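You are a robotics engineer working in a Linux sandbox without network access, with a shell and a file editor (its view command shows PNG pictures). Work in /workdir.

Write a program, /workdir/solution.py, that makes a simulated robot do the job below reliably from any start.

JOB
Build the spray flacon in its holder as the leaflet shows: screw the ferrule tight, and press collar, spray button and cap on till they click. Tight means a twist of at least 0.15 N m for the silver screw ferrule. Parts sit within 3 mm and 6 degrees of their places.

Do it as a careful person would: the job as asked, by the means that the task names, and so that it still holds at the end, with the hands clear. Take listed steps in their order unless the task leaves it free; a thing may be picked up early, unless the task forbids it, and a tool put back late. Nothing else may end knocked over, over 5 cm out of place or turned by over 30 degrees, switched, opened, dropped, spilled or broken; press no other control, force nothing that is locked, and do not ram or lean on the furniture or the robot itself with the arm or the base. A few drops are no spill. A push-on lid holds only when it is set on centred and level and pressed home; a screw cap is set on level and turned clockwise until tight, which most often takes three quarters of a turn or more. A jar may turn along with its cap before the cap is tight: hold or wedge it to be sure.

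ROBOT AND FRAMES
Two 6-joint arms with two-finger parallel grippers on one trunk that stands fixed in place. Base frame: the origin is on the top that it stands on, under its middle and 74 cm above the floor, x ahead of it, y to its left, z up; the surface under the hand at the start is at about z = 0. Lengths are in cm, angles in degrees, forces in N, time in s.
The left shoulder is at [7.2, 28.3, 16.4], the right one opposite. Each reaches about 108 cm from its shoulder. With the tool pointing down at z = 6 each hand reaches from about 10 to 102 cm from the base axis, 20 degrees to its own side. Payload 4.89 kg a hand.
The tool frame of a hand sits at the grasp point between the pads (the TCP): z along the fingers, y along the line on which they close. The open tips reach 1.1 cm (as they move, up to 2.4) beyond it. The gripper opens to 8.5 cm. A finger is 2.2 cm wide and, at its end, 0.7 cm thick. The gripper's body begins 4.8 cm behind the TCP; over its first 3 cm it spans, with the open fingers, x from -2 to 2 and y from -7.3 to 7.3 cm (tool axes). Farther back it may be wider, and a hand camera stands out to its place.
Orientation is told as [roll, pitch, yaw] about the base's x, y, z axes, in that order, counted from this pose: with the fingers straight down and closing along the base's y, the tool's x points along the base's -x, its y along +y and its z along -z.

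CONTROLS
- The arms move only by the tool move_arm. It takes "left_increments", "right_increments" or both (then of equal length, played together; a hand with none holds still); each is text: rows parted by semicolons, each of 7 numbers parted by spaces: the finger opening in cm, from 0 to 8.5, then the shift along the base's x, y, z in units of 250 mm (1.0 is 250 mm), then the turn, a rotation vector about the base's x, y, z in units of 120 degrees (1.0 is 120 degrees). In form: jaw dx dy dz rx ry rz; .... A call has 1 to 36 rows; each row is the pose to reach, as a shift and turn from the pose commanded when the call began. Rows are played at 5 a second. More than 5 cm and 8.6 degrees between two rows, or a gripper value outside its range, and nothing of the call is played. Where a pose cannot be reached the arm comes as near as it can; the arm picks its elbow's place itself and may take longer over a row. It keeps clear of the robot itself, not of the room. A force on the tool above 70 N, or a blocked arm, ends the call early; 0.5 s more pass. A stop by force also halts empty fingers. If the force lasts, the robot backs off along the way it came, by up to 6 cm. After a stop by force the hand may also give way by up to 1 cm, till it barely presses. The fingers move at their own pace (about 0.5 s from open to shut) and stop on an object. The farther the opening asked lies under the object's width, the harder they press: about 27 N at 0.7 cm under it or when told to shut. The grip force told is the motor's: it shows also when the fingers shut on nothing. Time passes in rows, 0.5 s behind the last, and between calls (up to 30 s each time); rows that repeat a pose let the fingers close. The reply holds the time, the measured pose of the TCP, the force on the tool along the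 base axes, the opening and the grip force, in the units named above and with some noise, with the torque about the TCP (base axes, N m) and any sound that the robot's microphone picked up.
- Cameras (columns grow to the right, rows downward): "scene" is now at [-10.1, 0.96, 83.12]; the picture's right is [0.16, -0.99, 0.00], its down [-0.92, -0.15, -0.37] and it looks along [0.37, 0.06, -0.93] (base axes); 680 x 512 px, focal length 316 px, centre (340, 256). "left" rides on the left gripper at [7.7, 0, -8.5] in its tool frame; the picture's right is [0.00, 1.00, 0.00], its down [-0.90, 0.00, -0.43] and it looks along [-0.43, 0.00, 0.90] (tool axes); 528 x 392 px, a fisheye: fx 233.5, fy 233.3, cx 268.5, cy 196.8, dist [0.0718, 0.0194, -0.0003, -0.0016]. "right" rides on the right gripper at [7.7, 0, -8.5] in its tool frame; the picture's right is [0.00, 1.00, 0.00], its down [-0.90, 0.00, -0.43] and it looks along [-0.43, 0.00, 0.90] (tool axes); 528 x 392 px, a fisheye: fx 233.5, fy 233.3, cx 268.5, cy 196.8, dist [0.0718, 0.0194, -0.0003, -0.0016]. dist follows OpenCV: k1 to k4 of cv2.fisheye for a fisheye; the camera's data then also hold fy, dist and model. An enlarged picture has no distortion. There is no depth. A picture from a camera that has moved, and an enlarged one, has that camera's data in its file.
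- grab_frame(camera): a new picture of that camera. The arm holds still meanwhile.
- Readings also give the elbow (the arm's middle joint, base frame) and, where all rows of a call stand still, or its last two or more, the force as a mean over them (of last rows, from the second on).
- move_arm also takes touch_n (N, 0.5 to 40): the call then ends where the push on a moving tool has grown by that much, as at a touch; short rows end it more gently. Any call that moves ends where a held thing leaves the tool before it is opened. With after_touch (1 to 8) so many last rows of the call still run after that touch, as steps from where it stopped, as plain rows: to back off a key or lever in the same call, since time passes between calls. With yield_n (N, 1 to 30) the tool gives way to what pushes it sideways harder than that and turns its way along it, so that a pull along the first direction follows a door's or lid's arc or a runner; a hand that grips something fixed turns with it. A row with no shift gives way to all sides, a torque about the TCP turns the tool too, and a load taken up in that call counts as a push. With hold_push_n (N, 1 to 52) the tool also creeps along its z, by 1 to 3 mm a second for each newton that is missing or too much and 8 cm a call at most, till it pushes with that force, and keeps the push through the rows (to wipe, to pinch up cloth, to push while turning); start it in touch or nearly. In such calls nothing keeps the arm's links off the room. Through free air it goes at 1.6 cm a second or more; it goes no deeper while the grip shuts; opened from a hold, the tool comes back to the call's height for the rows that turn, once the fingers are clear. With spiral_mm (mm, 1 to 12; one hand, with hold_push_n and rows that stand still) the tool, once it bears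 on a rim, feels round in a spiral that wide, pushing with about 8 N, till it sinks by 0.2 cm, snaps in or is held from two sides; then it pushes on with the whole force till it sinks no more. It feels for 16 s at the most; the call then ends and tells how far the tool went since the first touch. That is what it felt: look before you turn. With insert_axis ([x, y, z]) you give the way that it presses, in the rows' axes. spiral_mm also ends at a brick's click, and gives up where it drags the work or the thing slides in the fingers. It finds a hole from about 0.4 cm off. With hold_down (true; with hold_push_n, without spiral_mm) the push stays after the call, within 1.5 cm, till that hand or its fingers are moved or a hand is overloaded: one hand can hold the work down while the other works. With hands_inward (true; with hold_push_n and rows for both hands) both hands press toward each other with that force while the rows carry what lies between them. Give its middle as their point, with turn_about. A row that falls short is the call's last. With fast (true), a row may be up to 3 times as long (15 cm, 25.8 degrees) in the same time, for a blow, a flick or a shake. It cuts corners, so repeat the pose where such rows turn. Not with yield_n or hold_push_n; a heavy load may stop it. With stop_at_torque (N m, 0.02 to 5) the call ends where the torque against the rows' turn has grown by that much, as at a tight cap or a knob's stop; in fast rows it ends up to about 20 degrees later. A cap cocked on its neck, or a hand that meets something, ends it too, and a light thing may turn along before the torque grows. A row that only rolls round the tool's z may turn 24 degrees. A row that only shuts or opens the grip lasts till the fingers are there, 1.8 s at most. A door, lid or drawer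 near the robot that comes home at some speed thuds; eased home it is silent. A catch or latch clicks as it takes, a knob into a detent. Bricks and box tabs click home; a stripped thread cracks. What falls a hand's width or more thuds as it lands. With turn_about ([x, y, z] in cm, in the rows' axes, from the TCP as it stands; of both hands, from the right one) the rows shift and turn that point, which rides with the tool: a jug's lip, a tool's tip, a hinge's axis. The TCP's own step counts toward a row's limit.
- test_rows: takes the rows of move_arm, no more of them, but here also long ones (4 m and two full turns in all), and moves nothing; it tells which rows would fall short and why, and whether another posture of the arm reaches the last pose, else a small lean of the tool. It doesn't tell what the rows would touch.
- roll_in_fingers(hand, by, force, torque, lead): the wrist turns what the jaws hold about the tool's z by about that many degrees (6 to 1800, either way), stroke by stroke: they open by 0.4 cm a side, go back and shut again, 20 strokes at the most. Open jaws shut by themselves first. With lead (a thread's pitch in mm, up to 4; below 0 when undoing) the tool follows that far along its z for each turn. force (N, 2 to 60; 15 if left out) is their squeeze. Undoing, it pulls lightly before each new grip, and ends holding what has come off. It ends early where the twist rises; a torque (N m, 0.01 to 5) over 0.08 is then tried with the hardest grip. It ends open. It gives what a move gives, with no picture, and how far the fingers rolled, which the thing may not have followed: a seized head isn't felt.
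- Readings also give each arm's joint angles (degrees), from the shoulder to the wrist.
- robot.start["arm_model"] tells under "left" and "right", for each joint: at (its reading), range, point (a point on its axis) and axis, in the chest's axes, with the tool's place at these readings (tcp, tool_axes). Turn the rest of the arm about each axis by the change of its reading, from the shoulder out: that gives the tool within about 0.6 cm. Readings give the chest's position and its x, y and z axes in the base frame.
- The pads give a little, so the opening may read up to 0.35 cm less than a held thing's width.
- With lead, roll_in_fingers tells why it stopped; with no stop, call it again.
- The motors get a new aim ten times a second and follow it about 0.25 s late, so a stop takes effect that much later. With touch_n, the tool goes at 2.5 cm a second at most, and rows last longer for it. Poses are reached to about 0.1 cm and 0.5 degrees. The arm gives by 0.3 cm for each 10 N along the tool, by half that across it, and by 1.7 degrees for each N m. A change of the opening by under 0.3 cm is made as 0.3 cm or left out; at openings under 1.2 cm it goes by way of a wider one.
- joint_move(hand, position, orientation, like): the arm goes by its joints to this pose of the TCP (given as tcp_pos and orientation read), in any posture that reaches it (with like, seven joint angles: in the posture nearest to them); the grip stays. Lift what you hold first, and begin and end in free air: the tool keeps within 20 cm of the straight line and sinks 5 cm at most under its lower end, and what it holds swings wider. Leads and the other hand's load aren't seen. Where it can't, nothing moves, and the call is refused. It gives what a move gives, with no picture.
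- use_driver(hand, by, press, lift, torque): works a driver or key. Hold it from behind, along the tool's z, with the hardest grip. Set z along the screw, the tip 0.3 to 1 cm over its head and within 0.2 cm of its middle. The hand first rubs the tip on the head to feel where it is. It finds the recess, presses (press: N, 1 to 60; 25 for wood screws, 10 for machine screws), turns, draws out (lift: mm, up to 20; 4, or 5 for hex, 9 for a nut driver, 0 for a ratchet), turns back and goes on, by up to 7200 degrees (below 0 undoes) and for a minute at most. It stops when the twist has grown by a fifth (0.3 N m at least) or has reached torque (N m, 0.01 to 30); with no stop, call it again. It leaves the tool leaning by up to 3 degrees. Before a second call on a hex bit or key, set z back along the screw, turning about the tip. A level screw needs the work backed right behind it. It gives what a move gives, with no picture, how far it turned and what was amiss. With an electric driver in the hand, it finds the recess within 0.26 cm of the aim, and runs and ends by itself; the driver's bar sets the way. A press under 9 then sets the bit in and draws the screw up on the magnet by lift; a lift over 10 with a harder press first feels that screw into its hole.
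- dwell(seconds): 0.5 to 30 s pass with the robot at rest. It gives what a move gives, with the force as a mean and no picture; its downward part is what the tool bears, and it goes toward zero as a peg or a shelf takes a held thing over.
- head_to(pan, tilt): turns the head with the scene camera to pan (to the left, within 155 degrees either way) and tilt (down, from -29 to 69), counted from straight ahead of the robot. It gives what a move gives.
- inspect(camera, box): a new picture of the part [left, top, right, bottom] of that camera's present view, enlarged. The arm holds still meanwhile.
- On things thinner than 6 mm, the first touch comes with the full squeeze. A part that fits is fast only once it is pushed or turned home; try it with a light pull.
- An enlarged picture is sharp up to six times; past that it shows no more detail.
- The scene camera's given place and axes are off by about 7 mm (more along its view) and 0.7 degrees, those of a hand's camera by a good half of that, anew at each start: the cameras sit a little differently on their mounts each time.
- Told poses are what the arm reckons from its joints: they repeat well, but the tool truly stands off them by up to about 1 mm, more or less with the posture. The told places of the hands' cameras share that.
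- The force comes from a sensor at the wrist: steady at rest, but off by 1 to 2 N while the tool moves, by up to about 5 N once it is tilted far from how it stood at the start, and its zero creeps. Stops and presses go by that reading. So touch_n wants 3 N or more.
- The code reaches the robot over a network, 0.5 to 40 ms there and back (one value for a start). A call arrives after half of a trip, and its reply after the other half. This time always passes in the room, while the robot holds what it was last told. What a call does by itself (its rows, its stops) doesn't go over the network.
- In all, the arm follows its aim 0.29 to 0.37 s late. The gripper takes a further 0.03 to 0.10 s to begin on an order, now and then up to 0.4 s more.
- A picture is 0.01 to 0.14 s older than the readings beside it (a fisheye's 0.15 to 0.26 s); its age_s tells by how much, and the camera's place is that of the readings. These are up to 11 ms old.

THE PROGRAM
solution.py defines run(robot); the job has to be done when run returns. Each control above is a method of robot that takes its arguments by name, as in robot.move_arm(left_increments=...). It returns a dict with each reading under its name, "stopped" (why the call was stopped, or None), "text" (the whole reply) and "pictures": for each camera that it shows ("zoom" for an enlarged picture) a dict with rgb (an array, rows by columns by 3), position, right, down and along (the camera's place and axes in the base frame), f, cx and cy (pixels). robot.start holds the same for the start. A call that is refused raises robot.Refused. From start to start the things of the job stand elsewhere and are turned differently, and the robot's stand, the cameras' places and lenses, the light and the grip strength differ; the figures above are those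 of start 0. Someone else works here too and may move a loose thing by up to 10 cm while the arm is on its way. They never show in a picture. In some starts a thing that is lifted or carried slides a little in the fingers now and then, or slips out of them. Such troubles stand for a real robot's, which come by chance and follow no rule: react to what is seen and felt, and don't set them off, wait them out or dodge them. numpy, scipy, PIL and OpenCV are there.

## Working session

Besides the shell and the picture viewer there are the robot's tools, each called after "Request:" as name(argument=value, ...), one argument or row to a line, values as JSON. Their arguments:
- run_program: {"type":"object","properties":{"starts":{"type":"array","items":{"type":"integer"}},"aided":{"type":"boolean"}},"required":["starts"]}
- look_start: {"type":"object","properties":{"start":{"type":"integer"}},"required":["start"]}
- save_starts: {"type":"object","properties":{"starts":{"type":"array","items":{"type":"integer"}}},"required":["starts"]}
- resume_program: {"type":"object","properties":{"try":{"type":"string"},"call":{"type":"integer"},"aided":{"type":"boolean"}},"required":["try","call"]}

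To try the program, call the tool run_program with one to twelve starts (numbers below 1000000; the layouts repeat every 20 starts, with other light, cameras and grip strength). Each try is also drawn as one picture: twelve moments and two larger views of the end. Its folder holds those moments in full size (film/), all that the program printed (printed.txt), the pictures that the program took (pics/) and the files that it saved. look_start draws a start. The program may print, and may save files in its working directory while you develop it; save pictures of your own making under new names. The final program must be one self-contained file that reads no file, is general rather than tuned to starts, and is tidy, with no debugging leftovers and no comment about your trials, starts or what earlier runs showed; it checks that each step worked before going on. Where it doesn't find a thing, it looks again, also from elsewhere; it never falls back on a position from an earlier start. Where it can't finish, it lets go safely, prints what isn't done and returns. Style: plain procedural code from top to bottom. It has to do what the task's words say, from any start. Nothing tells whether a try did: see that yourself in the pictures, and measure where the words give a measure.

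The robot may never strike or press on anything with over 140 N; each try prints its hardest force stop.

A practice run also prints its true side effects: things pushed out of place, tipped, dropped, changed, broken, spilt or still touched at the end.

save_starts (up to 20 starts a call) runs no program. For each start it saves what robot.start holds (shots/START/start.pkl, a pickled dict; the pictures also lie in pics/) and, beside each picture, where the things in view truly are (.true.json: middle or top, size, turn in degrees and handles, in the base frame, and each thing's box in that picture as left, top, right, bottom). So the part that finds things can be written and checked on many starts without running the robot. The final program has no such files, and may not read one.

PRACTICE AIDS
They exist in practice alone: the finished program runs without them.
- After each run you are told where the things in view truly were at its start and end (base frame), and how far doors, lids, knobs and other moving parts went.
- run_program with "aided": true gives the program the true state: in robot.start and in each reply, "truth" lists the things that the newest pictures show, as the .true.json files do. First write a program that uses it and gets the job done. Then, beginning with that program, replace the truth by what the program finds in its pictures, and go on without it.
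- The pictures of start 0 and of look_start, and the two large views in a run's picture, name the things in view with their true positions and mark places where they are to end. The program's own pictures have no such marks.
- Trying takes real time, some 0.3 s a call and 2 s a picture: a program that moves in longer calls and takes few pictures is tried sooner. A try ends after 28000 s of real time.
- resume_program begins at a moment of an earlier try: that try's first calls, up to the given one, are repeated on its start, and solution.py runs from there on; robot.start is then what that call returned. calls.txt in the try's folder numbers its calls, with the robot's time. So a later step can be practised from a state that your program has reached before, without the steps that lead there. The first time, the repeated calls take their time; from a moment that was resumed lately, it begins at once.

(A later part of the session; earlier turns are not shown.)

Request:
run_program(
  starts=[844,856,837,838,839,840,841,842,843,845,848,849],
)

```text
start 844: the program ran to its end; ended at 406 s after 221 calls; force stops 0; side effects: none; picture: runs/057_start844/film.png
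truly, at the start (base frame, cm): leather sleeve middle [20.0, 8.9, 1.8], turned -102.0 degrees; square flacon middle [22.9, -12.3, 4.5], turned 140.0 degrees; gold shoulder plate middle [39.5, -9.0, 0.6], turned -41.0 degrees; blue neck insert middle [28.8, -24.1, 0.8], turned -94.0 degrees; dip tube pump middle [37.0, 10.5, 5.8], turned -90.0 degrees; silver screw ferrule middle [12.0, -25.2, 1.3], turned -57.0 degrees; gold collar middle [14.7, -1.5, 1.6], turned -168.0 degrees; black spray button middle [31.6, 7.7, 0.7], turned 41.0 degrees; walnut cap middle [35.9, -22.7, 1.9], turned -80.0 degrees; flacon leaflet middle [54.8, -13.6, 13.3], turned -92.0 degrees
truly, at the end (base frame, cm): leather sleeve middle [28.0, -3.5, 2.6], turned -90.0 degrees; square flacon middle [27.9, -3.5, 5.7], turned 90.0 degrees; gold shoulder plate middle [28.0, -3.5, 8.1], turned -90.0 degrees; blue neck insert middle [27.9, -3.5, 10.0], turned -93.0 degrees; dip tube pump middle [28.0, -3.5, 7.7], turned -88.0 degrees; silver screw ferrule middle [27.9, -3.5, 10.4], turned 126.0 degrees; gold collar middle [27.9, -3.5, 10.3], turned -166.0 degrees; black spray button middle [28.0, -3.5, 12.9], turned -92.0 degrees; walnut cap middle [27.9, -3.5, 11.8], turned -90.0 degrees; flacon leaflet middle [54.8, -13.6, 13.3], turned -92.0 degrees
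The flacon is built.

start 856: the program ran to its end; ended at 485 s after 265 calls; force stops 0; side effects: none; picture: runs/057_start856/film.png
truly, at the start (base frame, cm): leather sleeve middle [26.0, 16.6, 1.8], turned -57.0 degrees; square flacon middle [19.9, 7.9, 4.5], turned 74.0 degrees; gold shoulder plate middle [45.0, 6.8, 0.6], turned -167.0 degrees; blue neck insert middle [42.9, -1.0, 0.8], turned -127.0 degrees; dip tube pump middle [47.0, 0.5, 5.8], turned -90.0 degrees; silver screw ferrule middle [46.8, -28.1, 1.3], turned 163.0 degrees; gold collar middle [40.7, -25.3, 1.6], turned 12.0 degrees; black spray button middle [48.6, -14.9, 0.7], turned 100.0 degrees; walnut cap middle [21.6, -20.5, 1.9], turned 66.0 degrees; red hose coupling middle [42.9, 28.5, 0.8], turned -90.0 degrees; flacon leaflet middle [64.7, -11.9, 13.3], turned -90.0 degrees; red hose coupling middle [42.9, 38.5, 0.8], turned -90.0 degrees; blue hose coupling middle [42.9, 46.5, 0.8], turned -90.0 degrees
truly, at the end (base frame, cm): leather sleeve middle [38.0, -13.5, 2.6], turned -91.0 degrees; square flacon middle [38.1, -13.5, 5.7], turned 90.0 degrees; gold shoulder plate middle [38.1, -13.6, 8.1], turned -90.0 degrees; blue neck insert middle [38.1, -13.5, 10.0], turned -157.0 degrees; dip tube pump middle [38.1, -13.5, 7.7], turned -91.0 degrees; silver screw ferrule middle [38.1, -13.5, 10.4], turned 97.0 degrees; gold collar middle [38.1, -13.5, 10.3], turned 16.0 degrees; black spray button middle [38.1, -13.5, 12.9], turned -89.0 degrees; walnut cap middle [38.1, -13.5, 11.8], turned 90.0 degrees; flacon leaflet middle [64.7, -11.9, 13.3], turned -90.0 degrees
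The flacon is built.

start 837: the program ran to its end; ended at 608 s after 336 calls; force stops 0; side effects: none; picture: runs/057_start837/film.png
truly, at the start (base frame, cm): leather sleeve middle [23.7, -21.1, 1.8], turned 56.0 degrees; square flacon middle [19.8, 28.3, 4.5], turned -156.0 degrees; gold shoulder plate middle [9.0, -5.4, 0.6], turned 147.0 degrees; blue neck insert middle [16.4, 8.4, 0.8], turned 128.0 degrees; dip tube pump middle [37.0, 10.5, 5.8], turned -90.0 degrees; silver screw ferrule middle [37.7, 1.1, 1.3], turned -73.0 degrees; gold collar middle [32.5, -23.5, 1.6], turned 126.0 degrees; black spray button middle [42.6, -18.6, 0.7], turned 150.0 degrees; walnut cap middle [38.6, -11.0, 1.9], turned -108.0 degrees; flacon leaflet middle [55.6, -4.5, 13.3], turned -90.0 degrees
truly, at the end (base frame, cm): leather sleeve middle [28.0, -3.5, 2.6], turned 90.0 degrees; square flacon middle [28.1, -3.5, 5.7], turned -90.0 degrees; gold shoulder plate middle [28.1, -3.5, 8.1], turned -90.0 degrees; blue neck insert middle [28.1, -3.5, 10.0], turned 126.0 degrees; dip tube pump middle [28.1, -3.5, 7.7], turned -91.0 degrees; silver screw ferrule middle [28.1, -3.5, 10.4], turned -71.0 degrees; gold collar middle [28.1, -3.5, 10.3], turned 128.0 degrees; black spray button middle [28.1, -3.5, 12.9], turned -89.0 degrees; walnut cap middle [28.1, -3.5, 11.8], turned -90.0 degrees; flacon leaflet middle [55.6, -4.5, 13.3], turned -90.0 degrees
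The plate has slipped out of the fingers.
The flacon is built.

start 838: the program ran to its end; ended at 511 s after 297 calls; force stops 0; side effects: none; picture: runs/057_start838/film.png
truly, at the start (base frame, cm): leather sleeve middle [32.6, 18.3, 1.8], turned 80.0 degrees; square flacon middle [26.4, 24.1, 4.5], turned -71.0 degrees; gold shoulder plate middle [18.4, -0.4, 0.6], turned -89.0 degrees; blue neck insert middle [56.2, 15.5, 0.8], turned -132.0 degrees; dip tube pump middle [47.0, 15.5, 5.8], turned -90.0 degrees; silver screw ferrule middle [29.5, -1.3, 1.3], turned -50.0 degrees; gold collar middle [42.2, -9.7, 1.6], turned 153.0 degrees; black spray button middle [28.1, 7.6, 0.7], turned -116.0 degrees; walnut cap middle [16.2, -17.4, 1.9], turned -108.0 degrees; flacon leaflet middle [59.2, -9.5, 13.3], turned -84.0 degrees; red hose coupling middle [42.9, 43.5, 0.8], turned -90.0 degrees
truly, at the end (base frame, cm): leather sleeve middle [38.0, 1.5, 2.6], turned 90.0 degrees; square flacon middle [38.1, 1.5, 5.7], turned -90.0 degrees; gold shoulder plate middle [38.0, 1.6, 8.1], turned -90.0 degrees; blue neck insert middle [38.1, 1.5, 10.0], turned -135.0 degrees; dip tube pump middle [38.1, 1.5, 7.7], turned -91.0 degrees; silver screw ferrule middle [38.1, 1.5, 10.4], turned 178.0 degrees; gold collar middle [38.1, 1.5, 10.3], turned 168.0 degrees; black spray button middle [38.1, 1.5, 12.9], turned -90.0 degrees; walnut cap middle [38.1, 1.5, 11.8], turned -150.0 degrees; flacon leaflet middle [59.2, -9.5, 13.3], turned -84.0 degrees
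The button has slipped out of the fingers.
The flacon is built.

start 839: the program ran to its end; ended at 454 s after 244 calls; force stops 0; side effects: none; picture: runs/057_start839/film.png
truly, at the start (base frame, cm): leather sleeve middle [21.7, 30.3, 1.8], turned 11.0 degrees; square flacon middle [26.6, 15.1, 4.5], turned -19.0 degrees; gold shoulder plate middle [17.2, -2.1, 0.6], turned -123.0 degrees; blue neck insert middle [16.8, 8.0, 0.8], turned -40.0 degrees; dip tube pump middle [37.0, 20.5, 5.8], turned -90.0 degrees; silver screw ferrule middle [14.0, 16.5, 1.3], turned -161.0 degrees; gold collar middle [26.3, -6.8, 1.6], turned 77.0 degrees; black spray button middle [33.2, 18.4, 0.7], turned -136.0 degrees; walnut cap middle [11.2, -19.3, 1.9], turned -171.0 degrees; flacon leaflet middle [54.4, 7.2, 13.3], turned -90.0 degrees; red hose coupling middle [32.9, 48.5, 0.8], turned -90.0 degrees; red hose coupling middle [32.9, 58.5, 0.8], turned -90.0 degrees
truly, at the end (base frame, cm): leather sleeve middle [28.0, 6.5, 2.6], turned 90.0 degrees; square flacon middle [28.1, 6.5, 5.7], turned -90.0 degrees; gold shoulder plate middle [28.1, 6.5, 8.1], turned -90.0 degrees; dip tube pump middle [28.1, 6.5, 7.7], turned -90.0 degrees; gold collar middle [28.1, 6.5, 10.3], turned 62.0 degrees; black spray button middle [28.1, 6.5, 12.9], turned -89.0 degrees; walnut cap middle [28.1, 6.5, 11.8], turned -150.0 degrees; flacon leaflet middle [54.4, 7.2, 13.3], turned -90.0 degrees
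The flacon is built.

start 840: the program ran to its end; ended at 381 s after 212 calls; force stops 0; side effects: none; picture: runs/057_start840/film.png
truly, at the start (base frame, cm): leather sleeve middle [25.2, 13.1, 1.8], turned -178.0 degrees; square flacon middle [35.7, -6.0, 4.5], turned -8.0 degrees; gold shoulder plate middle [41.0, 0.1, 0.6], turned 173.0 degrees; dip tube pump middle [42.0, 20.5, 5.8], turned -90.0 degrees; silver screw ferrule middle [23.6, -8.2, 1.3], turned -94.0 degrees; gold collar middle [23.8, 0.2, 1.6], turned -23.0 degrees; walnut cap middle [37.0, -20.8, 1.9], turned 65.0 degrees; flacon leaflet middle [56.2, 7.8, 13.3], turned -90.0 degrees; red hose coupling middle [37.9, 48.5, 0.8], turned -90.0 degrees
truly, at the end (base frame, cm): leather sleeve middle [33.0, 6.5, 2.6], turned -90.0 degrees; square flacon middle [33.1, 6.4, 5.7], turned -90.0 degrees; gold shoulder plate middle [33.1, 6.4, 8.1], turned 90.0 degrees; dip tube pump middle [33.1, 6.4, 7.7], turned -78.0 degrees; gold collar middle [33.1, 6.4, 10.3], turned -42.0 degrees; walnut cap middle [33.1, 6.4, 11.8], turned 30.0 degrees; flacon leaflet middle [56.2, 7.8, 13.3], turned -90.0 degrees
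The flacon is built.

start 841: the program ran to its end; ended at 461 s after 238 calls; force stops 0; side effects: none; picture: runs/057_start841/film.png
truly, at the start (base frame, cm): leather sleeve middle [46.1, 37.5, 1.8], turned 71.0 degrees; square flacon middle [21.5, -1.4, 4.5], turned -118.0 degrees; gold shoulder plate middle [29.3, 29.9, 0.6], turned -38.0 degrees; blue neck insert middle [12.9, 29.8, 0.8], turned 120.0 degrees; dip tube pump middle [42.0, 20.5, 5.8], turned -90.0 degrees; silver screw ferrule middle [29.2, -19.9, 1.3], turned -104.0 degrees; gold collar middle [30.3, -4.9, 1.6], turned -10.0 degrees; black spray button middle [27.1, 21.9, 0.7], turned -46.0 degrees; walnut cap middle [35.7, -17.3, 1.9], turned 81.0 degrees; flacon leaflet middle [56.7, 6.8, 13.3], turned -95.0 degrees; red hose coupling middle [37.9, 48.5, 0.8], turned -90.0 degrees; red hose coupling middle [37.9, 58.5, 0.8], turned -90.0 degrees; blue hose coupling middle [37.9, 66.5, 0.8], turned -90.0 degrees
truly, at the end (base frame, cm): leather sleeve middle [33.0, 6.5, 2.6], turned 90.0 degrees; square flacon middle [33.0, 6.4, 5.7], turned -91.0 degrees; gold shoulder plate middle [33.0, 6.4, 8.1], turned -92.0 degrees; blue neck insert middle [33.0, 6.5, 10.0], turned 136.0 degrees; dip tube pump middle [33.1, 6.4, 7.7], turned -91.0 degrees; silver screw ferrule middle [33.0, 6.4, 10.4], turned 23.0 degrees; gold collar middle [33.0, 6.4, 10.3], turned -10.0 degrees; black spray button middle [33.1, 6.4, 12.9], turned -90.0 degrees; walnut cap middle [33.0, 6.4, 11.8], turned 30.0 degrees; flacon leaflet middle [56.7, 6.8, 13.3], turned -95.0 degrees
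The flacon is built.

start 842: the program ran to its end; ended at 538 s after 278 calls; force stops 0; side effects: none; picture: runs/057_start842/film.png
truly, at the start (base frame, cm): leather sleeve middle [22.4, 23.4, 1.8], turned 126.0 degrees; square flacon middle [28.1, 10.6, 4.5], turned 49.0 degrees; gold shoulder plate middle [19.3, 7.3, 0.6], turned 154.0 degrees; blue neck insert middle [27.4, -19.0, 0.8], turned -167.0 degrees; dip tube pump middle [37.0, 10.5, 5.8], turned -90.0 degrees; silver screw ferrule middle [32.4, -19.0, 1.3], turned 159.0 degrees; walnut cap middle [28.8, -40.7, 1.9], turned 44.0 degrees; flacon leaflet middle [49.9, -14.2, 13.3], turned -85.0 degrees; red hose coupling middle [32.9, 38.5, 0.8], turned -90.0 degrees
truly, at the end (base frame, cm): leather sleeve middle [28.0, -3.5, 2.6], turned 90.0 degrees; square flacon middle [28.1, -3.5, 5.7], turned 90.0 degrees; gold shoulder plate middle [28.1, -3.5, 8.1], turned 90.0 degrees; blue neck insert middle [28.0, -3.4, 10.0], turned 179.0 degrees; dip tube pump middle [28.1, -3.5, 7.7], turned -91.0 degrees; silver screw ferrule middle [28.1, -3.5, 10.4], turned 102.0 degrees; gold collar middle [28.1, -3.5, 10.3], turned -172.0 degrees; walnut cap middle [28.1, -3.5, 11.8], turned 30.0 degrees; flacon leaflet middle [49.9, -14.2, 13.3], turned -85.0 degrees
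The flacon is built.

start 843: the program ran to its end; ended at 430 s after 237 calls; force stops 0; side effects: none; picture: runs/057_start843/film.png
truly, at the start (base frame, cm): leather sleeve middle [46.9, 22.2, 1.8], turned -5.0 degrees; square flacon middle [24.5, 23.1, 4.5], turned 104.0 degrees; gold shoulder plate middle [4.2, 9.9, 0.6], turned -57.0 degrees; blue neck insert middle [37.5, 12.8, 0.8], turned -28.0 degrees; dip tube pump middle [37.0, 20.5, 5.8], turned -90.0 degrees; silver screw ferrule middle [14.7, -6.1, 1.3], turned 178.0 degrees; gold collar middle [15.4, -13.1, 1.6], turned 135.0 degrees; black spray button middle [30.8, -24.4, 0.7], turned 131.0 degrees; walnut cap middle [16.5, 6.8, 1.9], turned -53.0 degrees; flacon leaflet middle [53.9, -6.6, 13.3], turned -88.0 degrees; red hose coupling middle [32.9, 58.5, 0.8], turned -90.0 degrees; red hose coupling middle [32.9, 48.5, 0.8], turned -90.0 degrees; blue hose coupling middle [32.9, 66.5, 0.8], turned -90.0 degrees
truly, at the end (base frame, cm): leather sleeve middle [28.0, 6.5, 2.6], turned -90.0 degrees; square flacon middle [28.1, 6.5, 5.7], turned 90.0 degrees; gold shoulder plate middle [28.0, 6.4, 8.1], turned -90.0 degrees; blue neck insert middle [28.1, 6.4, 10.0], turned -29.0 degrees; dip tube pump middle [28.1, 6.4, 7.7], turned -92.0 degrees; gold collar middle [28.1, 6.5, 10.3], turned 135.0 degrees; walnut cap middle [28.1, 6.5, 11.8], turned -30.0 degrees; flacon leaflet middle [53.9, -6.6, 13.3], turned -88.0 degrees
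The flacon is built.

start 845: the program ran to its end; ended at 443 s after 239 calls; force stops 0; side effects: none; picture: runs/057_start845/film.png
truly, at the start (base frame, cm): leather sleeve middle [10.2, 21.6, 1.8], turned -53.0 degrees; square flacon middle [30.3, -2.0, 4.5], turned 8.0 degrees; gold shoulder plate middle [21.1, -13.5, 0.6], turned -58.0 degrees; blue neck insert middle [16.4, -6.0, 0.8], turned -114.0 degrees; dip tube pump middle [32.0, 15.5, 5.8], turned -90.0 degrees; silver screw ferrule middle [30.8, 11.5, 1.3], turned -168.0 degrees; gold collar middle [9.8, -18.1, 1.6], turned 7.0 degrees; black spray button middle [11.8, 9.6, 0.7], turned 43.0 degrees; walnut cap middle [16.6, -31.4, 1.9], turned 54.0 degrees; flacon leaflet middle [49.4, -4.6, 13.3], turned -93.0 degrees
truly, at the end (base frame, cm): leather sleeve middle [23.0, 1.5, 2.6], turned -90.0 degrees; square flacon middle [23.0, 1.5, 5.7], turned 90.0 degrees; gold shoulder plate middle [23.1, 1.5, 8.1], turned -90.0 degrees; dip tube pump middle [23.1, 1.5, 7.7], turned -91.0 degrees; silver screw ferrule middle [23.0, 1.5, 10.4], turned -35.0 degrees; gold collar middle [23.0, 1.5, 10.3], turned 8.0 degrees; walnut cap middle [23.0, 1.5, 11.8], turned 30.0 degrees; flacon leaflet middle [49.4, -4.6, 13.3], turned -93.0 degrees
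The flacon is built.

start 848: the program ran to its end; ended at 431 s after 243 calls; force stops 0; side effects: none; picture: runs/057_start848/film.png
truly, at the start (base frame, cm): leather sleeve middle [11.4, 26.1, 1.8], turned -83.0 degrees; square flacon middle [38.0, 30.5, 4.5], turned 120.0 degrees; gold shoulder plate middle [34.5, 40.7, 0.6], turned -53.0 degrees; blue neck insert middle [21.7, 18.7, 0.8], turned -126.0 degrees; dip tube pump middle [47.0, 25.5, 5.8], turned -90.0 degrees; silver screw ferrule middle [30.3, -5.5, 1.3], turned -169.0 degrees; gold collar middle [56.2, -7.1, 1.6], turned -169.0 degrees; black spray button middle [49.1, 6.0, 0.7], turned -156.0 degrees; walnut cap middle [28.2, 17.0, 1.9], turned -146.0 degrees; flacon leaflet middle [64.2, 22.0, 13.3], turned -90.0 degrees; red hose coupling middle [42.9, 53.5, 0.8], turned -90.0 degrees; red hose coupling middle [42.9, 63.5, 0.8], turned -90.0 degrees; blue hose coupling middle [42.9, 71.5, 0.8], turned -90.0 degrees
truly, at the end (base frame, cm): leather sleeve middle [38.0, 11.5, 2.6], turned -91.0 degrees; square flacon middle [38.1, 11.5, 5.7], turned 89.0 degrees; gold shoulder plate middle [38.1, 11.5, 8.1], turned -91.0 degrees; blue neck insert middle [38.1, 11.5, 10.0], turned -115.0 degrees; dip tube pump middle [38.1, 11.5, 7.7], turned -94.0 degrees; silver screw ferrule middle [38.1, 11.5, 10.4], turned -103.0 degrees; gold collar middle [38.1, 11.5, 10.3], turned -170.0 degrees; black spray button middle [38.1, 11.5, 12.9], turned -91.0 degrees; walnut cap middle [38.1, 11.5, 11.8], turned -150.0 degrees; flacon leaflet middle [64.2, 22.0, 13.3], turned -90.0 degrees
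The flacon is built.

start 849: the program ran to its end; ended at 478 s after 228 calls; force stops 0; side effects: none; picture: runs/057_start849/film.png
truly, at the start (base frame, cm): leather sleeve middle [33.1, -7.9, 1.8], turned 91.0 degrees; square flacon middle [42.9, 20.7, 4.5], turned -48.0 degrees; gold shoulder plate middle [10.6, -0.9, 0.6], turned 142.0 degrees; blue neck insert middle [20.8, 3.8, 0.8], turned -80.0 degrees; dip tube pump middle [32.0, 5.5, 5.8], turned -90.0 degrees; silver screw ferrule middle [6.1, -9.0, 1.3], turned -61.0 degrees; gold collar middle [4.4, -21.1, 1.6], turned 46.0 degrees; black spray button middle [33.2, -17.9, 0.7], turned -165.0 degrees; walnut cap middle [17.9, -23.0, 1.9], turned -72.0 degrees; flacon leaflet middle [48.7, -7.9, 13.3], turned -92.0 degrees
truly, at the end (base frame, cm): leather sleeve middle [23.0, -8.5, 2.6], turned 90.0 degrees; square flacon middle [23.1, -8.5, 5.7], turned -90.0 degrees; gold shoulder plate middle [23.1, -8.5, 8.1], turned -90.0 degrees; blue neck insert middle [23.1, -8.5, 10.0], turned -78.0 degrees; dip tube pump middle [23.1, -8.4, 7.7], turned -76.0 degrees; gold collar middle [23.1, -8.5, 10.3], turned 61.0 degrees; black spray button middle [23.1, -8.4, 12.9], turned -91.0 degrees; walnut cap middle [23.1, -8.5, 11.8], turned -150.0 degrees; flacon leaflet middle [48.7, -7.9, 13.3], turned -92.0 degrees
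The flacon is built.
```

```bash
cd /workdir; cp solution.py dev/solution_057_clean.py; rm -rf dev/src_057; cp -r src dev/src_057
```

```text
(no output)
```

Request:
run_program(
  starts=[846,847,850,851,852,853,854,855,857,858,859,860],
)

```text
start 846: the program ran to its end; ended at 435 s after 224 calls; force stops 0; side effects: none; picture: runs/058_start846/film.png
truly, at the start (base frame, cm): leather sleeve middle [40.0, 13.8, 1.8], turned -149.0 degrees; square flacon middle [20.6, 3.8, 4.5], turned 81.0 degrees; gold shoulder plate middle [36.4, 27.1, 0.6], turned -75.0 degrees; blue neck insert middle [24.6, 17.9, 0.8], turned 117.0 degrees; dip tube pump middle [47.0, 10.5, 5.8], turned -90.0 degrees; silver screw ferrule middle [29.8, -1.7, 1.3], turned 49.0 degrees; gold collar middle [22.8, -22.6, 1.6], turned 90.0 degrees; black spray button middle [14.8, -4.8, 0.7], turned 158.0 degrees; walnut cap middle [21.2, -3.9, 1.9], turned 126.0 degrees; flacon leaflet middle [60.3, 2.3, 13.3], turned -89.0 degrees; red hose coupling middle [42.9, 38.5, 0.8], turned -90.0 degrees; red hose coupling middle [42.9, 48.5, 0.8], turned -90.0 degrees; blue hose coupling middle [42.9, 56.5, 0.8], turned -90.0 degrees
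truly, at the end (base frame, cm): leather sleeve middle [38.0, -3.5, 2.6], turned -91.0 degrees; square flacon middle [38.1, -3.6, 5.7], turned 89.0 degrees; gold shoulder plate middle [38.0, -3.5, 8.1], turned -91.0 degrees; blue neck insert middle [38.1, -3.6, 10.0], turned 104.0 degrees; dip tube pump middle [38.1, -3.5, 7.7], turned -91.0 degrees; silver screw ferrule middle [38.1, -3.6, 10.4], turned -108.0 degrees; gold collar middle [38.1, -3.6, 10.3], turned 30.0 degrees; black spray button middle [38.1, -3.5, 12.9], turned -89.0 degrees; walnut cap middle [38.1, -3.6, 11.8], turned 150.0 degrees; flacon leaflet middle [60.3, 2.3, 13.3], turned -89.0 degrees
The flacon is built.

start 847: the program ran to its end; ended at 392 s after 217 calls; force stops 0; side effects: none; picture: runs/058_start847/film.png
truly, at the start (base frame, cm): leather sleeve middle [47.3, 31.5, 1.8], turned 123.0 degrees; square flacon middle [36.4, 25.5, 4.5], turned 140.0 degrees; gold shoulder plate middle [29.7, -8.7, 0.6], turned 153.0 degrees; blue neck insert middle [22.3, 5.5, 0.8], turned 53.0 degrees; dip tube pump middle [47.0, 15.5, 5.8], turned -90.0 degrees; silver screw ferrule middle [42.7, -11.0, 1.3], turned -108.0 degrees; gold collar middle [17.5, -1.9, 1.6], turned 53.0 degrees; black spray button middle [48.3, -18.7, 0.7], turned -86.0 degrees; walnut cap middle [27.8, 6.6, 1.9], turned -92.0 degrees; flacon leaflet middle [62.3, -1.8, 13.3], turned -88.0 degrees; red hose coupling middle [42.9, 43.5, 0.8], turned -90.0 degrees; red hose coupling middle [42.9, 53.5, 0.8], turned -90.0 degrees; blue hose coupling middle [42.9, 61.5, 0.8], turned -90.0 degrees
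truly, at the end (base frame, cm): leather sleeve middle [38.0, 1.5, 2.6], turned 90.0 degrees; square flacon middle [38.1, 1.6, 5.7], turned 90.0 degrees; gold shoulder plate middle [38.1, 1.6, 8.1], turned 90.0 degrees; blue neck insert middle [38.1, 1.6, 10.0], turned 53.0 degrees; dip tube pump middle [38.1, 1.5, 7.7], turned -90.0 degrees; silver screw ferrule middle [38.1, 1.6, 10.4], turned 28.0 degrees; gold collar middle [38.1, 1.6, 10.3], turned 39.0 degrees; black spray button middle [38.1, 1.5, 12.9], turned -89.0 degrees; walnut cap middle [38.1, 1.6, 11.8], turned -90.0 degrees; flacon leaflet middle [62.3, -1.8, 13.3], turned -88.0 degrees
The flacon is built.

start 850: the program ran to its end; ended at 468 s after 250 calls; force stops 0; side effects: none; picture: runs/058_start850/film.png
truly, at the start (base frame, cm): leather sleeve middle [40.8, 13.1, 1.8], turned 6.0 degrees; square flacon middle [24.5, -6.9, 4.5], turned 172.0 degrees; gold shoulder plate middle [29.3, 11.5, 0.6], turned -122.0 degrees; blue neck insert middle [49.2, 28.1, 0.8], turned 174.0 degrees; dip tube pump middle [47.0, 15.5, 5.8], turned -90.0 degrees; silver screw ferrule middle [48.8, -2.7, 1.3], turned 152.0 degrees; gold collar middle [18.1, -14.8, 1.6], turned 47.0 degrees; black spray button middle [29.3, -23.4, 0.7], turned -122.0 degrees; walnut cap middle [20.1, 2.7, 1.9], turned -89.0 degrees; flacon leaflet middle [63.9, -4.4, 13.3], turned -85.0 degrees; red hose coupling middle [42.9, 43.5, 0.8], turned -90.0 degrees; red hose coupling middle [42.9, 53.5, 0.8], turned -90.0 degrees
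truly, at the end (base frame, cm): leather sleeve middle [38.0, 1.5, 2.6], turned 90.0 degrees; square flacon middle [38.1, 1.5, 5.7], turned 90.0 degrees; gold shoulder plate middle [38.1, 1.4, 8.1], turned -90.0 degrees; blue neck insert middle [38.1, 1.5, 10.0], turned 171.0 degrees; dip tube pump middle [38.1, 1.5, 7.7], turned -92.0 degrees; silver screw ferrule middle [38.1, 1.5, 10.4], turned -92.0 degrees; gold collar middle [38.1, 1.5, 10.3], turned 48.0 degrees; black spray button middle [38.1, 1.5, 12.9], turned -88.0 degrees; walnut cap middle [38.1, 1.5, 11.8], turned -90.0 degrees; flacon leaflet middle [63.9, -4.4, 13.3], turned -85.0 degrees
The sleeve has slipped out of the fingers.
The flacon is built.

start 851: the program ran to its end; ended at 454 s after 239 calls; force stops 0; side effects: none; picture: runs/058_start851/film.png
truly, at the start (base frame, cm): leather sleeve middle [26.7, -6.2, 1.8], turned 56.0 degrees; square flacon middle [49.5, 27.3, 4.5], turned -28.0 degrees; gold shoulder plate middle [28.8, 17.6, 0.6], turned 26.0 degrees; blue neck insert middle [31.8, -13.0, 0.8], turned -172.0 degrees; dip tube pump middle [47.0, 15.5, 5.8], turned -90.0 degrees; silver screw ferrule middle [15.0, 16.0, 1.3], turned 155.0 degrees; gold collar middle [24.8, 9.8, 1.6], turned 131.0 degrees; black spray button middle [31.7, 11.5, 0.7], turned -89.0 degrees; walnut cap middle [29.7, -22.9, 1.9], turned 100.0 degrees; flacon leaflet middle [53.6, -10.3, 13.3], turned -101.0 degrees; red hose coupling middle [42.9, 43.5, 0.8], turned -90.0 degrees
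truly, at the end (base frame, cm): leather sleeve middle [38.0, 1.5, 2.6], turned 89.0 degrees; square flacon middle [38.0, 1.4, 5.7], turned -91.0 degrees; gold shoulder plate middle [38.0, 1.5, 8.1], turned 88.0 degrees; blue neck insert middle [38.0, 1.5, 10.0], turned -177.0 degrees; dip tube pump middle [38.0, 1.5, 7.7], turned -95.0 degrees; silver screw ferrule middle [38.0, 1.4, 10.4], turned 73.0 degrees; gold collar middle [38.0, 1.4, 10.3], turned 41.0 degrees; black spray button middle [38.0, 1.5, 12.9], turned -90.0 degrees; walnut cap middle [38.0, 1.4, 11.8], turned 30.0 degrees; flacon leaflet middle [53.6, -10.3, 13.3], turned -101.0 degrees
The flacon is built.

start 852: the program ran to its end; ended at 459 s after 239 calls; force stops 0; side effects: none; picture: runs/058_start852/film.png
truly, at the start (base frame, cm): leather sleeve middle [26.8, 19.3, 1.8], turned -24.0 degrees; square flacon middle [41.4, -0.8, 4.5], turned -44.0 degrees; gold shoulder plate middle [35.2, 32.4, 0.6], turned 159.0 degrees; blue neck insert middle [14.8, 19.3, 0.8], turned -160.0 degrees; dip tube pump middle [47.0, 25.5, 5.8], turned -90.0 degrees; silver screw ferrule middle [29.7, 9.3, 1.3], turned -80.0 degrees; gold collar middle [17.9, -14.9, 1.6], turned 132.0 degrees; black spray button middle [46.5, 10.2, 0.7], turned 162.0 degrees; walnut cap middle [49.6, -2.8, 1.9], turned 140.0 degrees; flacon leaflet middle [65.3, 10.3, 13.3], turned -90.0 degrees; red hose coupling middle [42.9, 53.5, 0.8], turned -90.0 degrees; red hose coupling middle [42.9, 63.5, 0.8], turned -90.0 degrees
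truly, at the end (base frame, cm): leather sleeve middle [38.0, 11.5, 2.6], turned -91.0 degrees; square flacon middle [38.1, 11.5, 5.7], turned -91.0 degrees; gold shoulder plate middle [38.1, 11.5, 8.1], turned 90.0 degrees; blue neck insert middle [38.1, 11.5, 10.0], turned -164.0 degrees; dip tube pump middle [38.1, 11.5, 7.7], turned -94.0 degrees; silver screw ferrule middle [38.1, 11.5, 10.4], turned 136.0 degrees; gold collar middle [38.1, 11.5, 10.3], turned 133.0 degrees; black spray button middle [38.1, 11.5, 12.9], turned -90.0 degrees; walnut cap middle [38.1, 11.5, 11.8], turned 90.0 degrees; flacon leaflet middle [65.3, 10.3, 13.3], turned -90.0 degrees
The flacon is built.

start 853: the program ran to its end; ended at 508 s after 282 calls; force stops 0; side effects: none; picture: runs/058_start853/film.png
truly, at the start (base frame, cm): leather sleeve middle [25.6, -20.8, 1.8], turned 110.0 degrees; square flacon middle [23.1, 12.2, 4.5], turned 80.0 degrees; gold shoulder plate middle [10.4, -2.2, 0.6], turned 104.0 degrees; blue neck insert middle [29.4, 16.7, 0.8], turned -93.0 degrees; dip tube pump middle [42.0, 5.5, 5.8], turned -90.0 degrees; silver screw ferrule middle [32.0, -31.2, 1.3], turned 78.0 degrees; gold collar middle [26.2, 2.5, 1.6], turned -133.0 degrees; black spray button middle [25.4, -34.1, 0.7], turned 150.0 degrees; walnut cap middle [25.8, -40.6, 1.9], turned -63.0 degrees; flacon leaflet middle [57.8, -0.3, 13.3], turned -91.0 degrees; red hose coupling middle [37.9, 33.5, 0.8], turned -90.0 degrees
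truly, at the end (base frame, cm): leather sleeve middle [33.0, -8.5, 2.6], turned 89.0 degrees; square flacon middle [33.0, -8.6, 5.7], turned 90.0 degrees; gold shoulder plate middle [33.0, -8.5, 8.1], turned 89.0 degrees; blue neck insert middle [33.0, -8.5, 10.0], turned -91.0 degrees; dip tube pump middle [33.0, -8.6, 7.7], turned -91.0 degrees; silver screw ferrule middle [33.0, -8.6, 10.4], turned 66.0 degrees; gold collar middle [33.0, -8.6, 10.3], turned -147.0 degrees; black spray button middle [33.0, -8.6, 12.9], turned -90.0 degrees; walnut cap middle [33.0, -8.6, 11.8], turned -30.0 degrees; flacon leaflet middle [57.8, -0.3, 13.3], turned -91.0 degrees
The flacon is built.

start 854: the program ran to its end; ended at 470 s after 255 calls; force stops 0; side effects: none; picture: runs/058_start854/film.png
truly, at the start (base frame, cm): leather sleeve middle [30.8, 33.4, 1.8], turned 13.0 degrees; square flacon middle [38.8, 21.1, 4.5], turned 105.0 degrees; gold shoulder plate middle [30.2, 18.8, 0.6], turned -120.0 degrees; blue neck insert middle [19.0, -1.7, 0.8], turned -50.0 degrees; dip tube pump middle [47.0, 20.5, 5.8], turned -90.0 degrees; silver screw ferrule middle [26.7, 3.8, 1.3], turned -128.0 degrees; gold collar middle [45.6, 2.5, 1.6], turned -123.0 degrees; black spray button middle [34.1, -8.7, 0.7], turned -161.0 degrees; walnut cap middle [45.8, -9.9, 1.9], turned 58.0 degrees; flacon leaflet middle [64.4, 13.1, 13.3], turned -86.0 degrees; red hose coupling middle [42.9, 48.5, 0.8], turned -90.0 degrees; red hose coupling middle [42.9, 58.5, 0.8], turned -90.0 degrees; blue hose coupling middle [42.9, 66.5, 0.8], turned -90.0 degrees
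truly, at the end (base frame, cm): leather sleeve middle [38.0, 6.5, 2.6], turned -91.0 degrees; square flacon middle [38.1, 6.4, 5.7], turned 89.0 degrees; gold shoulder plate middle [38.1, 6.4, 8.1], turned -90.0 degrees; blue neck insert middle [38.1, 6.4, 10.0], turned -53.0 degrees; dip tube pump middle [38.1, 6.4, 7.7], turned -92.0 degrees; silver screw ferrule middle [38.1, 6.4, 10.4], turned 60.0 degrees; gold collar middle [38.1, 6.4, 10.3], turned -106.0 degrees; black spray button middle [38.1, 6.4, 12.9], turned -90.0 degrees; walnut cap middle [38.1, 6.4, 11.8], turned 90.0 degrees; flacon leaflet middle [64.4, 13.1, 13.3], turned -86.0 degrees
The sleeve has slipped out of the fingers.
The flacon is built.

start 855: the program ran to its end; ended at 442 s after 221 calls; force stops 0; side effects: none; picture: runs/058_start855/film.png
truly, at the start (base frame, cm): leather sleeve middle [24.4, -14.9, 1.8], turned 127.0 degrees; square flacon middle [38.0, 6.7, 4.5], turned 108.0 degrees; gold shoulder plate middle [49.6, 18.8, 0.6], turned -88.0 degrees; blue neck insert middle [43.6, 17.4, 0.8], turned 96.0 degrees; dip tube pump middle [47.0, 5.5, 5.8], turned -90.0 degrees; silver screw ferrule middle [30.1, -31.1, 1.3], turned 86.0 degrees; gold collar middle [50.7, -23.5, 1.6], turned 46.0 degrees; black spray button middle [17.4, -15.4, 0.7], turned 152.0 degrees; walnut cap middle [42.5, -34.9, 1.9], turned -55.0 degrees; flacon leaflet middle [65.2, -17.7, 13.3], turned -91.0 degrees; red hose coupling middle [42.9, 33.5, 0.8], turned -90.0 degrees
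truly, at the end (base frame, cm): leather sleeve middle [38.0, -8.5, 2.6], turned 89.0 degrees; square flacon middle [38.0, -8.5, 5.7], turned 89.0 degrees; gold shoulder plate middle [38.0, -8.5, 8.1], turned -91.0 degrees; blue neck insert middle [38.0, -8.5, 10.0], turned 95.0 degrees; dip tube pump middle [38.0, -8.6, 7.7], turned -101.0 degrees; silver screw ferrule middle [38.0, -8.5, 10.4], turned -90.0 degrees; gold collar middle [38.0, -8.5, 10.3], turned 46.0 degrees; black spray button middle [38.0, -8.6, 12.9], turned -90.0 degrees; walnut cap middle [38.0, -8.5, 11.8], turned -30.0 degrees; flacon leaflet middle [65.2, -17.7, 13.3], turned -91.0 degrees
The flacon is built.

start 857: the program ran to its end; ended at 471 s after 258 calls; force stops 0; side effects: none; picture: runs/058_start857/film.png
truly, at the start (base frame, cm): leather sleeve middle [23.7, -21.1, 1.8], turned 56.0 degrees; square flacon middle [19.8, 28.3, 4.5], turned -156.0 degrees; gold shoulder plate middle [9.0, -5.4, 0.6], turned 147.0 degrees; dip tube pump middle [37.0, 10.5, 5.8], turned -90.0 degrees; silver screw ferrule middle [37.7, 1.1, 1.3], turned -73.0 degrees; gold collar middle [32.5, -23.5, 1.6], turned 126.0 degrees; black spray button middle [42.6, -18.6, 0.7], turned 150.0 degrees; walnut cap middle [38.6, -11.0, 1.9], turned -108.0 degrees; flacon leaflet middle [55.6, -4.6, 13.3], turned -90.0 degrees; red hose coupling middle [32.9, 38.5, 0.8], turned -90.0 degrees
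truly, at the end (base frame, cm): leather sleeve middle [28.0, -3.5, 2.6], turned 89.0 degrees; square flacon middle [28.1, -3.5, 5.7], turned -91.0 degrees; gold shoulder plate middle [28.0, -3.5, 8.1], turned 90.0 degrees; dip tube pump middle [28.0, -3.5, 7.7], turned -91.0 degrees; silver screw ferrule middle [28.1, -3.5, 10.4], turned 18.0 degrees; gold collar middle [28.1, -3.5, 10.3], turned 141.0 degrees; black spray button middle [28.0, -3.5, 12.9], turned -89.0 degrees; walnut cap middle [28.1, -3.5, 11.8], turned -150.0 degrees; flacon leaflet middle [55.6, -4.6, 13.3], turned -90.0 degrees
The flacon is built.

start 858: the program ran to its end; ended at 477 s after 254 calls; force stops 0; side effects: none; picture: runs/058_start858/film.png
truly, at the start (base frame, cm): leather sleeve middle [32.6, 18.3, 1.8], turned 80.0 degrees; square flacon middle [26.4, 24.1, 4.5], turned -71.0 degrees; gold shoulder plate middle [18.4, -0.4, 0.6], turned -89.0 degrees; blue neck insert middle [56.2, 15.5, 0.8], turned -132.0 degrees; dip tube pump middle [47.0, 15.5, 5.8], turned -90.0 degrees; silver screw ferrule middle [29.5, -1.3, 1.3], turned -50.0 degrees; gold collar middle [42.2, -9.7, 1.6], turned 153.0 degrees; black spray button middle [28.1, 7.6, 0.7], turned -116.0 degrees; walnut cap middle [16.2, -17.4, 1.9], turned -108.0 degrees; flacon leaflet middle [59.2, -9.5, 13.3], turned -84.0 degrees; red hose coupling middle [42.9, 43.5, 0.8], turned -90.0 degrees; red hose coupling middle [42.9, 53.5, 0.8], turned -90.0 degrees
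truly, at the end (base frame, cm): leather sleeve middle [38.0, 1.5, 2.6], turned 89.0 degrees; square flacon middle [38.0, 1.5, 5.7], turned -91.0 degrees; gold shoulder plate middle [38.0, 1.5, 8.1], turned -91.0 degrees; blue neck insert middle [38.1, 1.5, 10.0], turned -135.0 degrees; dip tube pump middle [38.1, 1.5, 7.7], turned -91.0 degrees; silver screw ferrule middle [38.0, 1.5, 10.4], turned -112.0 degrees; gold collar middle [38.0, 1.5, 10.3], turned 138.0 degrees; black spray button middle [38.1, 1.5, 12.9], turned -89.0 degrees; walnut cap middle [38.0, 1.5, 11.8], turned -90.0 degrees; flacon leaflet middle [59.2, -9.5, 13.3], turned -84.0 degrees
The flacon is built.

start 859: the program ran to its end; ended at 455 s after 243 calls; force stops 0; side effects: none; picture: runs/058_start859/film.png
truly, at the start (base frame, cm): leather sleeve middle [21.7, 30.3, 1.8], turned 11.0 degrees; square flacon middle [26.6, 15.1, 4.5], turned -19.0 degrees; gold shoulder plate middle [17.2, -2.1, 0.6], turned -123.0 degrees; blue neck insert middle [16.8, 8.0, 0.8], turned -40.0 degrees; dip tube pump middle [37.0, 20.5, 5.8], turned -90.0 degrees; silver screw ferrule middle [14.0, 16.5, 1.3], turned -161.0 degrees; gold collar middle [26.3, -6.8, 1.6], turned 77.0 degrees; black spray button middle [33.2, 18.4, 0.7], turned -136.0 degrees; walnut cap middle [11.2, -19.3, 1.9], turned -171.0 degrees; flacon leaflet middle [54.4, 7.2, 13.3], turned -90.0 degrees; red hose coupling middle [32.9, 48.5, 0.8], turned -90.0 degrees; red hose coupling middle [32.9, 58.5, 0.8], turned -90.0 degrees; blue hose coupling middle [32.9, 66.5, 0.8], turned -90.0 degrees
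truly, at the end (base frame, cm): leather sleeve middle [28.0, 6.5, 2.6], turned 90.0 degrees; square flacon middle [28.1, 6.5, 5.7], turned -90.0 degrees; gold shoulder plate middle [28.1, 6.5, 8.1], turned -90.0 degrees; blue neck insert middle [28.1, 6.5, 10.0], turned -40.0 degrees; dip tube pump middle [28.1, 6.5, 7.7], turned -90.0 degrees; silver screw ferrule middle [28.1, 6.5, 10.4], turned -31.0 degrees; gold collar middle [28.1, 6.5, 10.3], turned 62.0 degrees; black spray button middle [28.1, 6.5, 12.9], turned -90.0 degrees; walnut cap middle [28.1, 6.5, 11.8], turned -150.0 degrees; flacon leaflet middle [54.4, 7.2, 13.3], turned -90.0 degrees
The flacon is built.

start 860: the program ran to its end; ended at 373 s after 210 calls; force stops 0; side effects: none; picture: runs/058_start860/film.png
truly, at the start (base frame, cm): leather sleeve middle [25.2, 13.1, 1.8], turned -178.0 degrees; square flacon middle [35.7, -6.0, 4.5], turned -8.0 degrees; gold shoulder plate middle [41.0, 0.1, 0.6], turned 173.0 degrees; blue neck insert middle [27.6, 18.5, 0.8], turned 151.0 degrees; dip tube pump middle [42.0, 20.5, 5.8], turned -90.0 degrees; silver screw ferrule middle [23.6, -8.2, 1.3], turned -94.0 degrees; gold collar middle [23.8, 0.2, 1.6], turned -23.0 degrees; black spray button middle [15.5, 6.0, 0.7], turned -8.0 degrees; walnut cap middle [37.0, -20.8, 1.9], turned 65.0 degrees; flacon leaflet middle [56.2, 7.8, 13.3], turned -90.0 degrees; red hose coupling middle [37.9, 48.5, 0.8], turned -90.0 degrees; red hose coupling middle [37.9, 58.5, 0.8], turned -90.0 degrees
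truly, at the end (base frame, cm): leather sleeve middle [33.0, 6.4, 2.6], turned -90.0 degrees; square flacon middle [33.1, 6.4, 5.7], turned -90.0 degrees; gold shoulder plate middle [33.1, 6.3, 8.1], turned 90.0 degrees; blue neck insert middle [33.1, 6.4, 10.0], turned 150.0 degrees; dip tube pump middle [33.1, 6.4, 7.7], turned -75.0 degrees; silver screw ferrule middle [33.1, 6.4, 10.4], turned 8.0 degrees; gold collar middle [33.1, 6.4, 10.3], turned -39.0 degrees; walnut cap middle [33.1, 6.4, 11.8], turned 30.0 degrees; flacon leaflet middle [56.2, 7.8, 13.3], turned -90.0 degrees
The flacon is built.
```

```bash
cd /workdir && diff solution.py dev/solution_057_clean.py && echo same; grep -n -i -E "truth|pickle|open\(|imwrite|\.save\(|start [0-9]|run 0|TODO|debug" solution.py | head -20; wc -l solution.py; python -c "import ast;ast.parse(open('solution.py').read())"; cat dev/t61.py
```

```text
same
1742 solution.py
exec(open('/workdir/dev/lib.py').read())
ims=[]
for d in sorted(glob.glob('/workdir/runs/%s_*'%sys.argv[1])):
    F=sorted(glob.glob(d+'/pics/*_zoom.png'))
    if not F: continue
    P=[json.load(open(f[:-4]+'.json')) for f in F]
    def aim(p,z):
        a=np.array(p['along']); e=np.array(p['position']); return e+a*(z-e[2])/a[2]
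    last=P[-1]; H=aim(last,13.4)
    c=[i for i,p in enumerate(P[:-1]) if abs(p['f']/last['f']-1)<.08 and np.linalg.norm(aim(p,12.5)[:2]-H[:2])<2 and -.9<last['position'][2]-p['position'][2]<-.2]
    i=c[-1]
    im=cv2.imread(F[i])[...,::-1]; h=im.shape[0]
    im=cv2.resize(im[h//4:3*h//4,h//4:3*h//4],(320,320),interpolation=cv2.INTER_CUBIC)
    a=np.array(P[i]['along'])
    ims.append(label(im,'%s seen from %d'%(d[-3:],np.degrees(np.arctan2(-a[1],-a[0])))))
save('/workdir/pics/show.png',ims,4)
```

```bash
cd /workdir && python dev/t61.py 057; ls pics/show.png
```

```text
pics/show.png
```

View /workdir/pics/show.png

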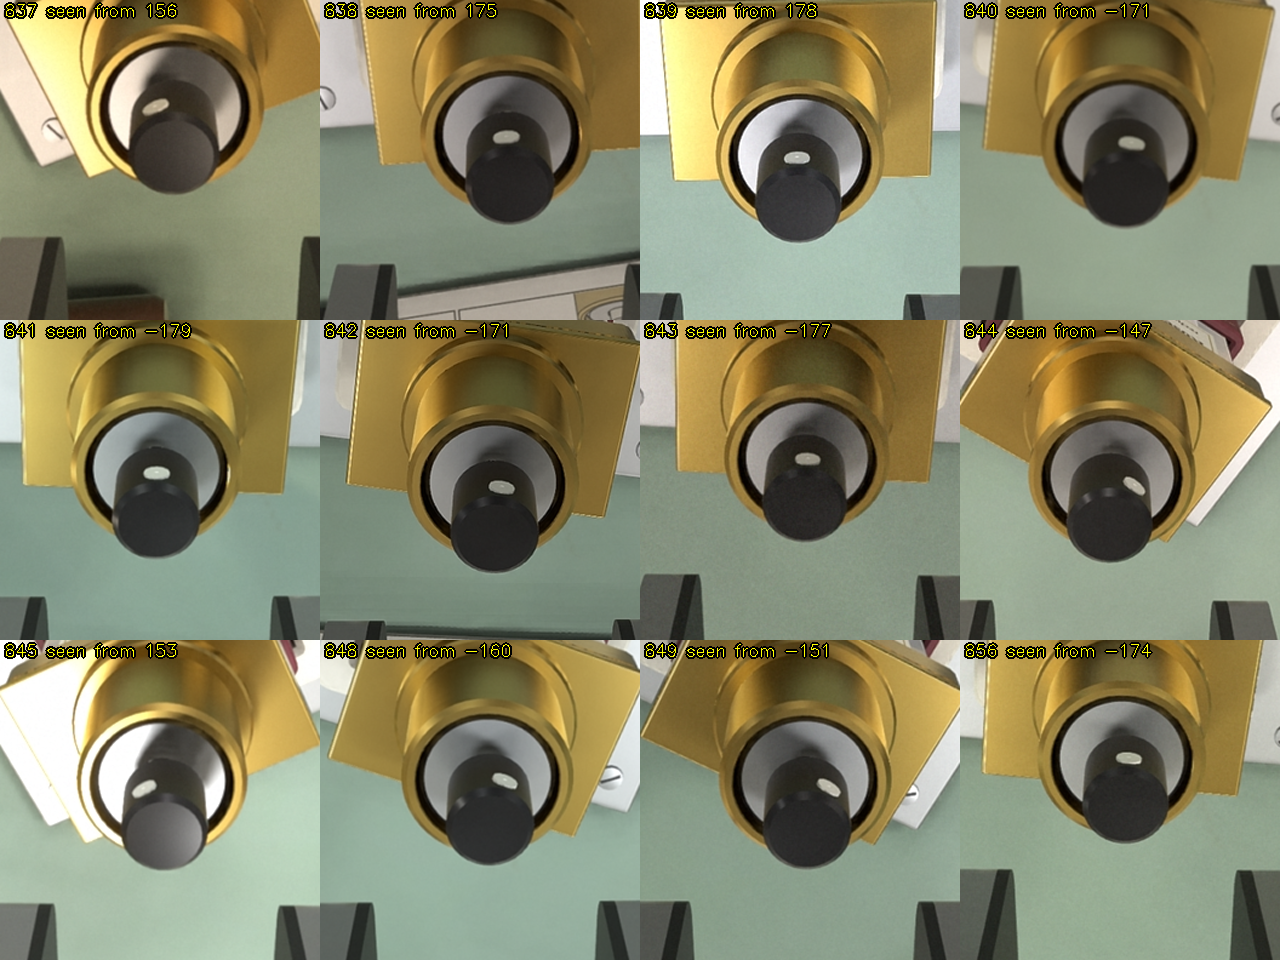

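```bash
cd /workdir && python dev/t61.py 058; grep -h -i -E "slip|dropped|lost|built|not done" runs/057_*/printed.txt runs/058_*/printed.txt | sort | uniq -c | sort -rn | head -20
```

```text
     24 The flacon is built.
      2 The sleeve has slipped out of the fingers.
      1 The plate has slipped out of the fingers.
      1 The button has slipped out of the fingers.
```

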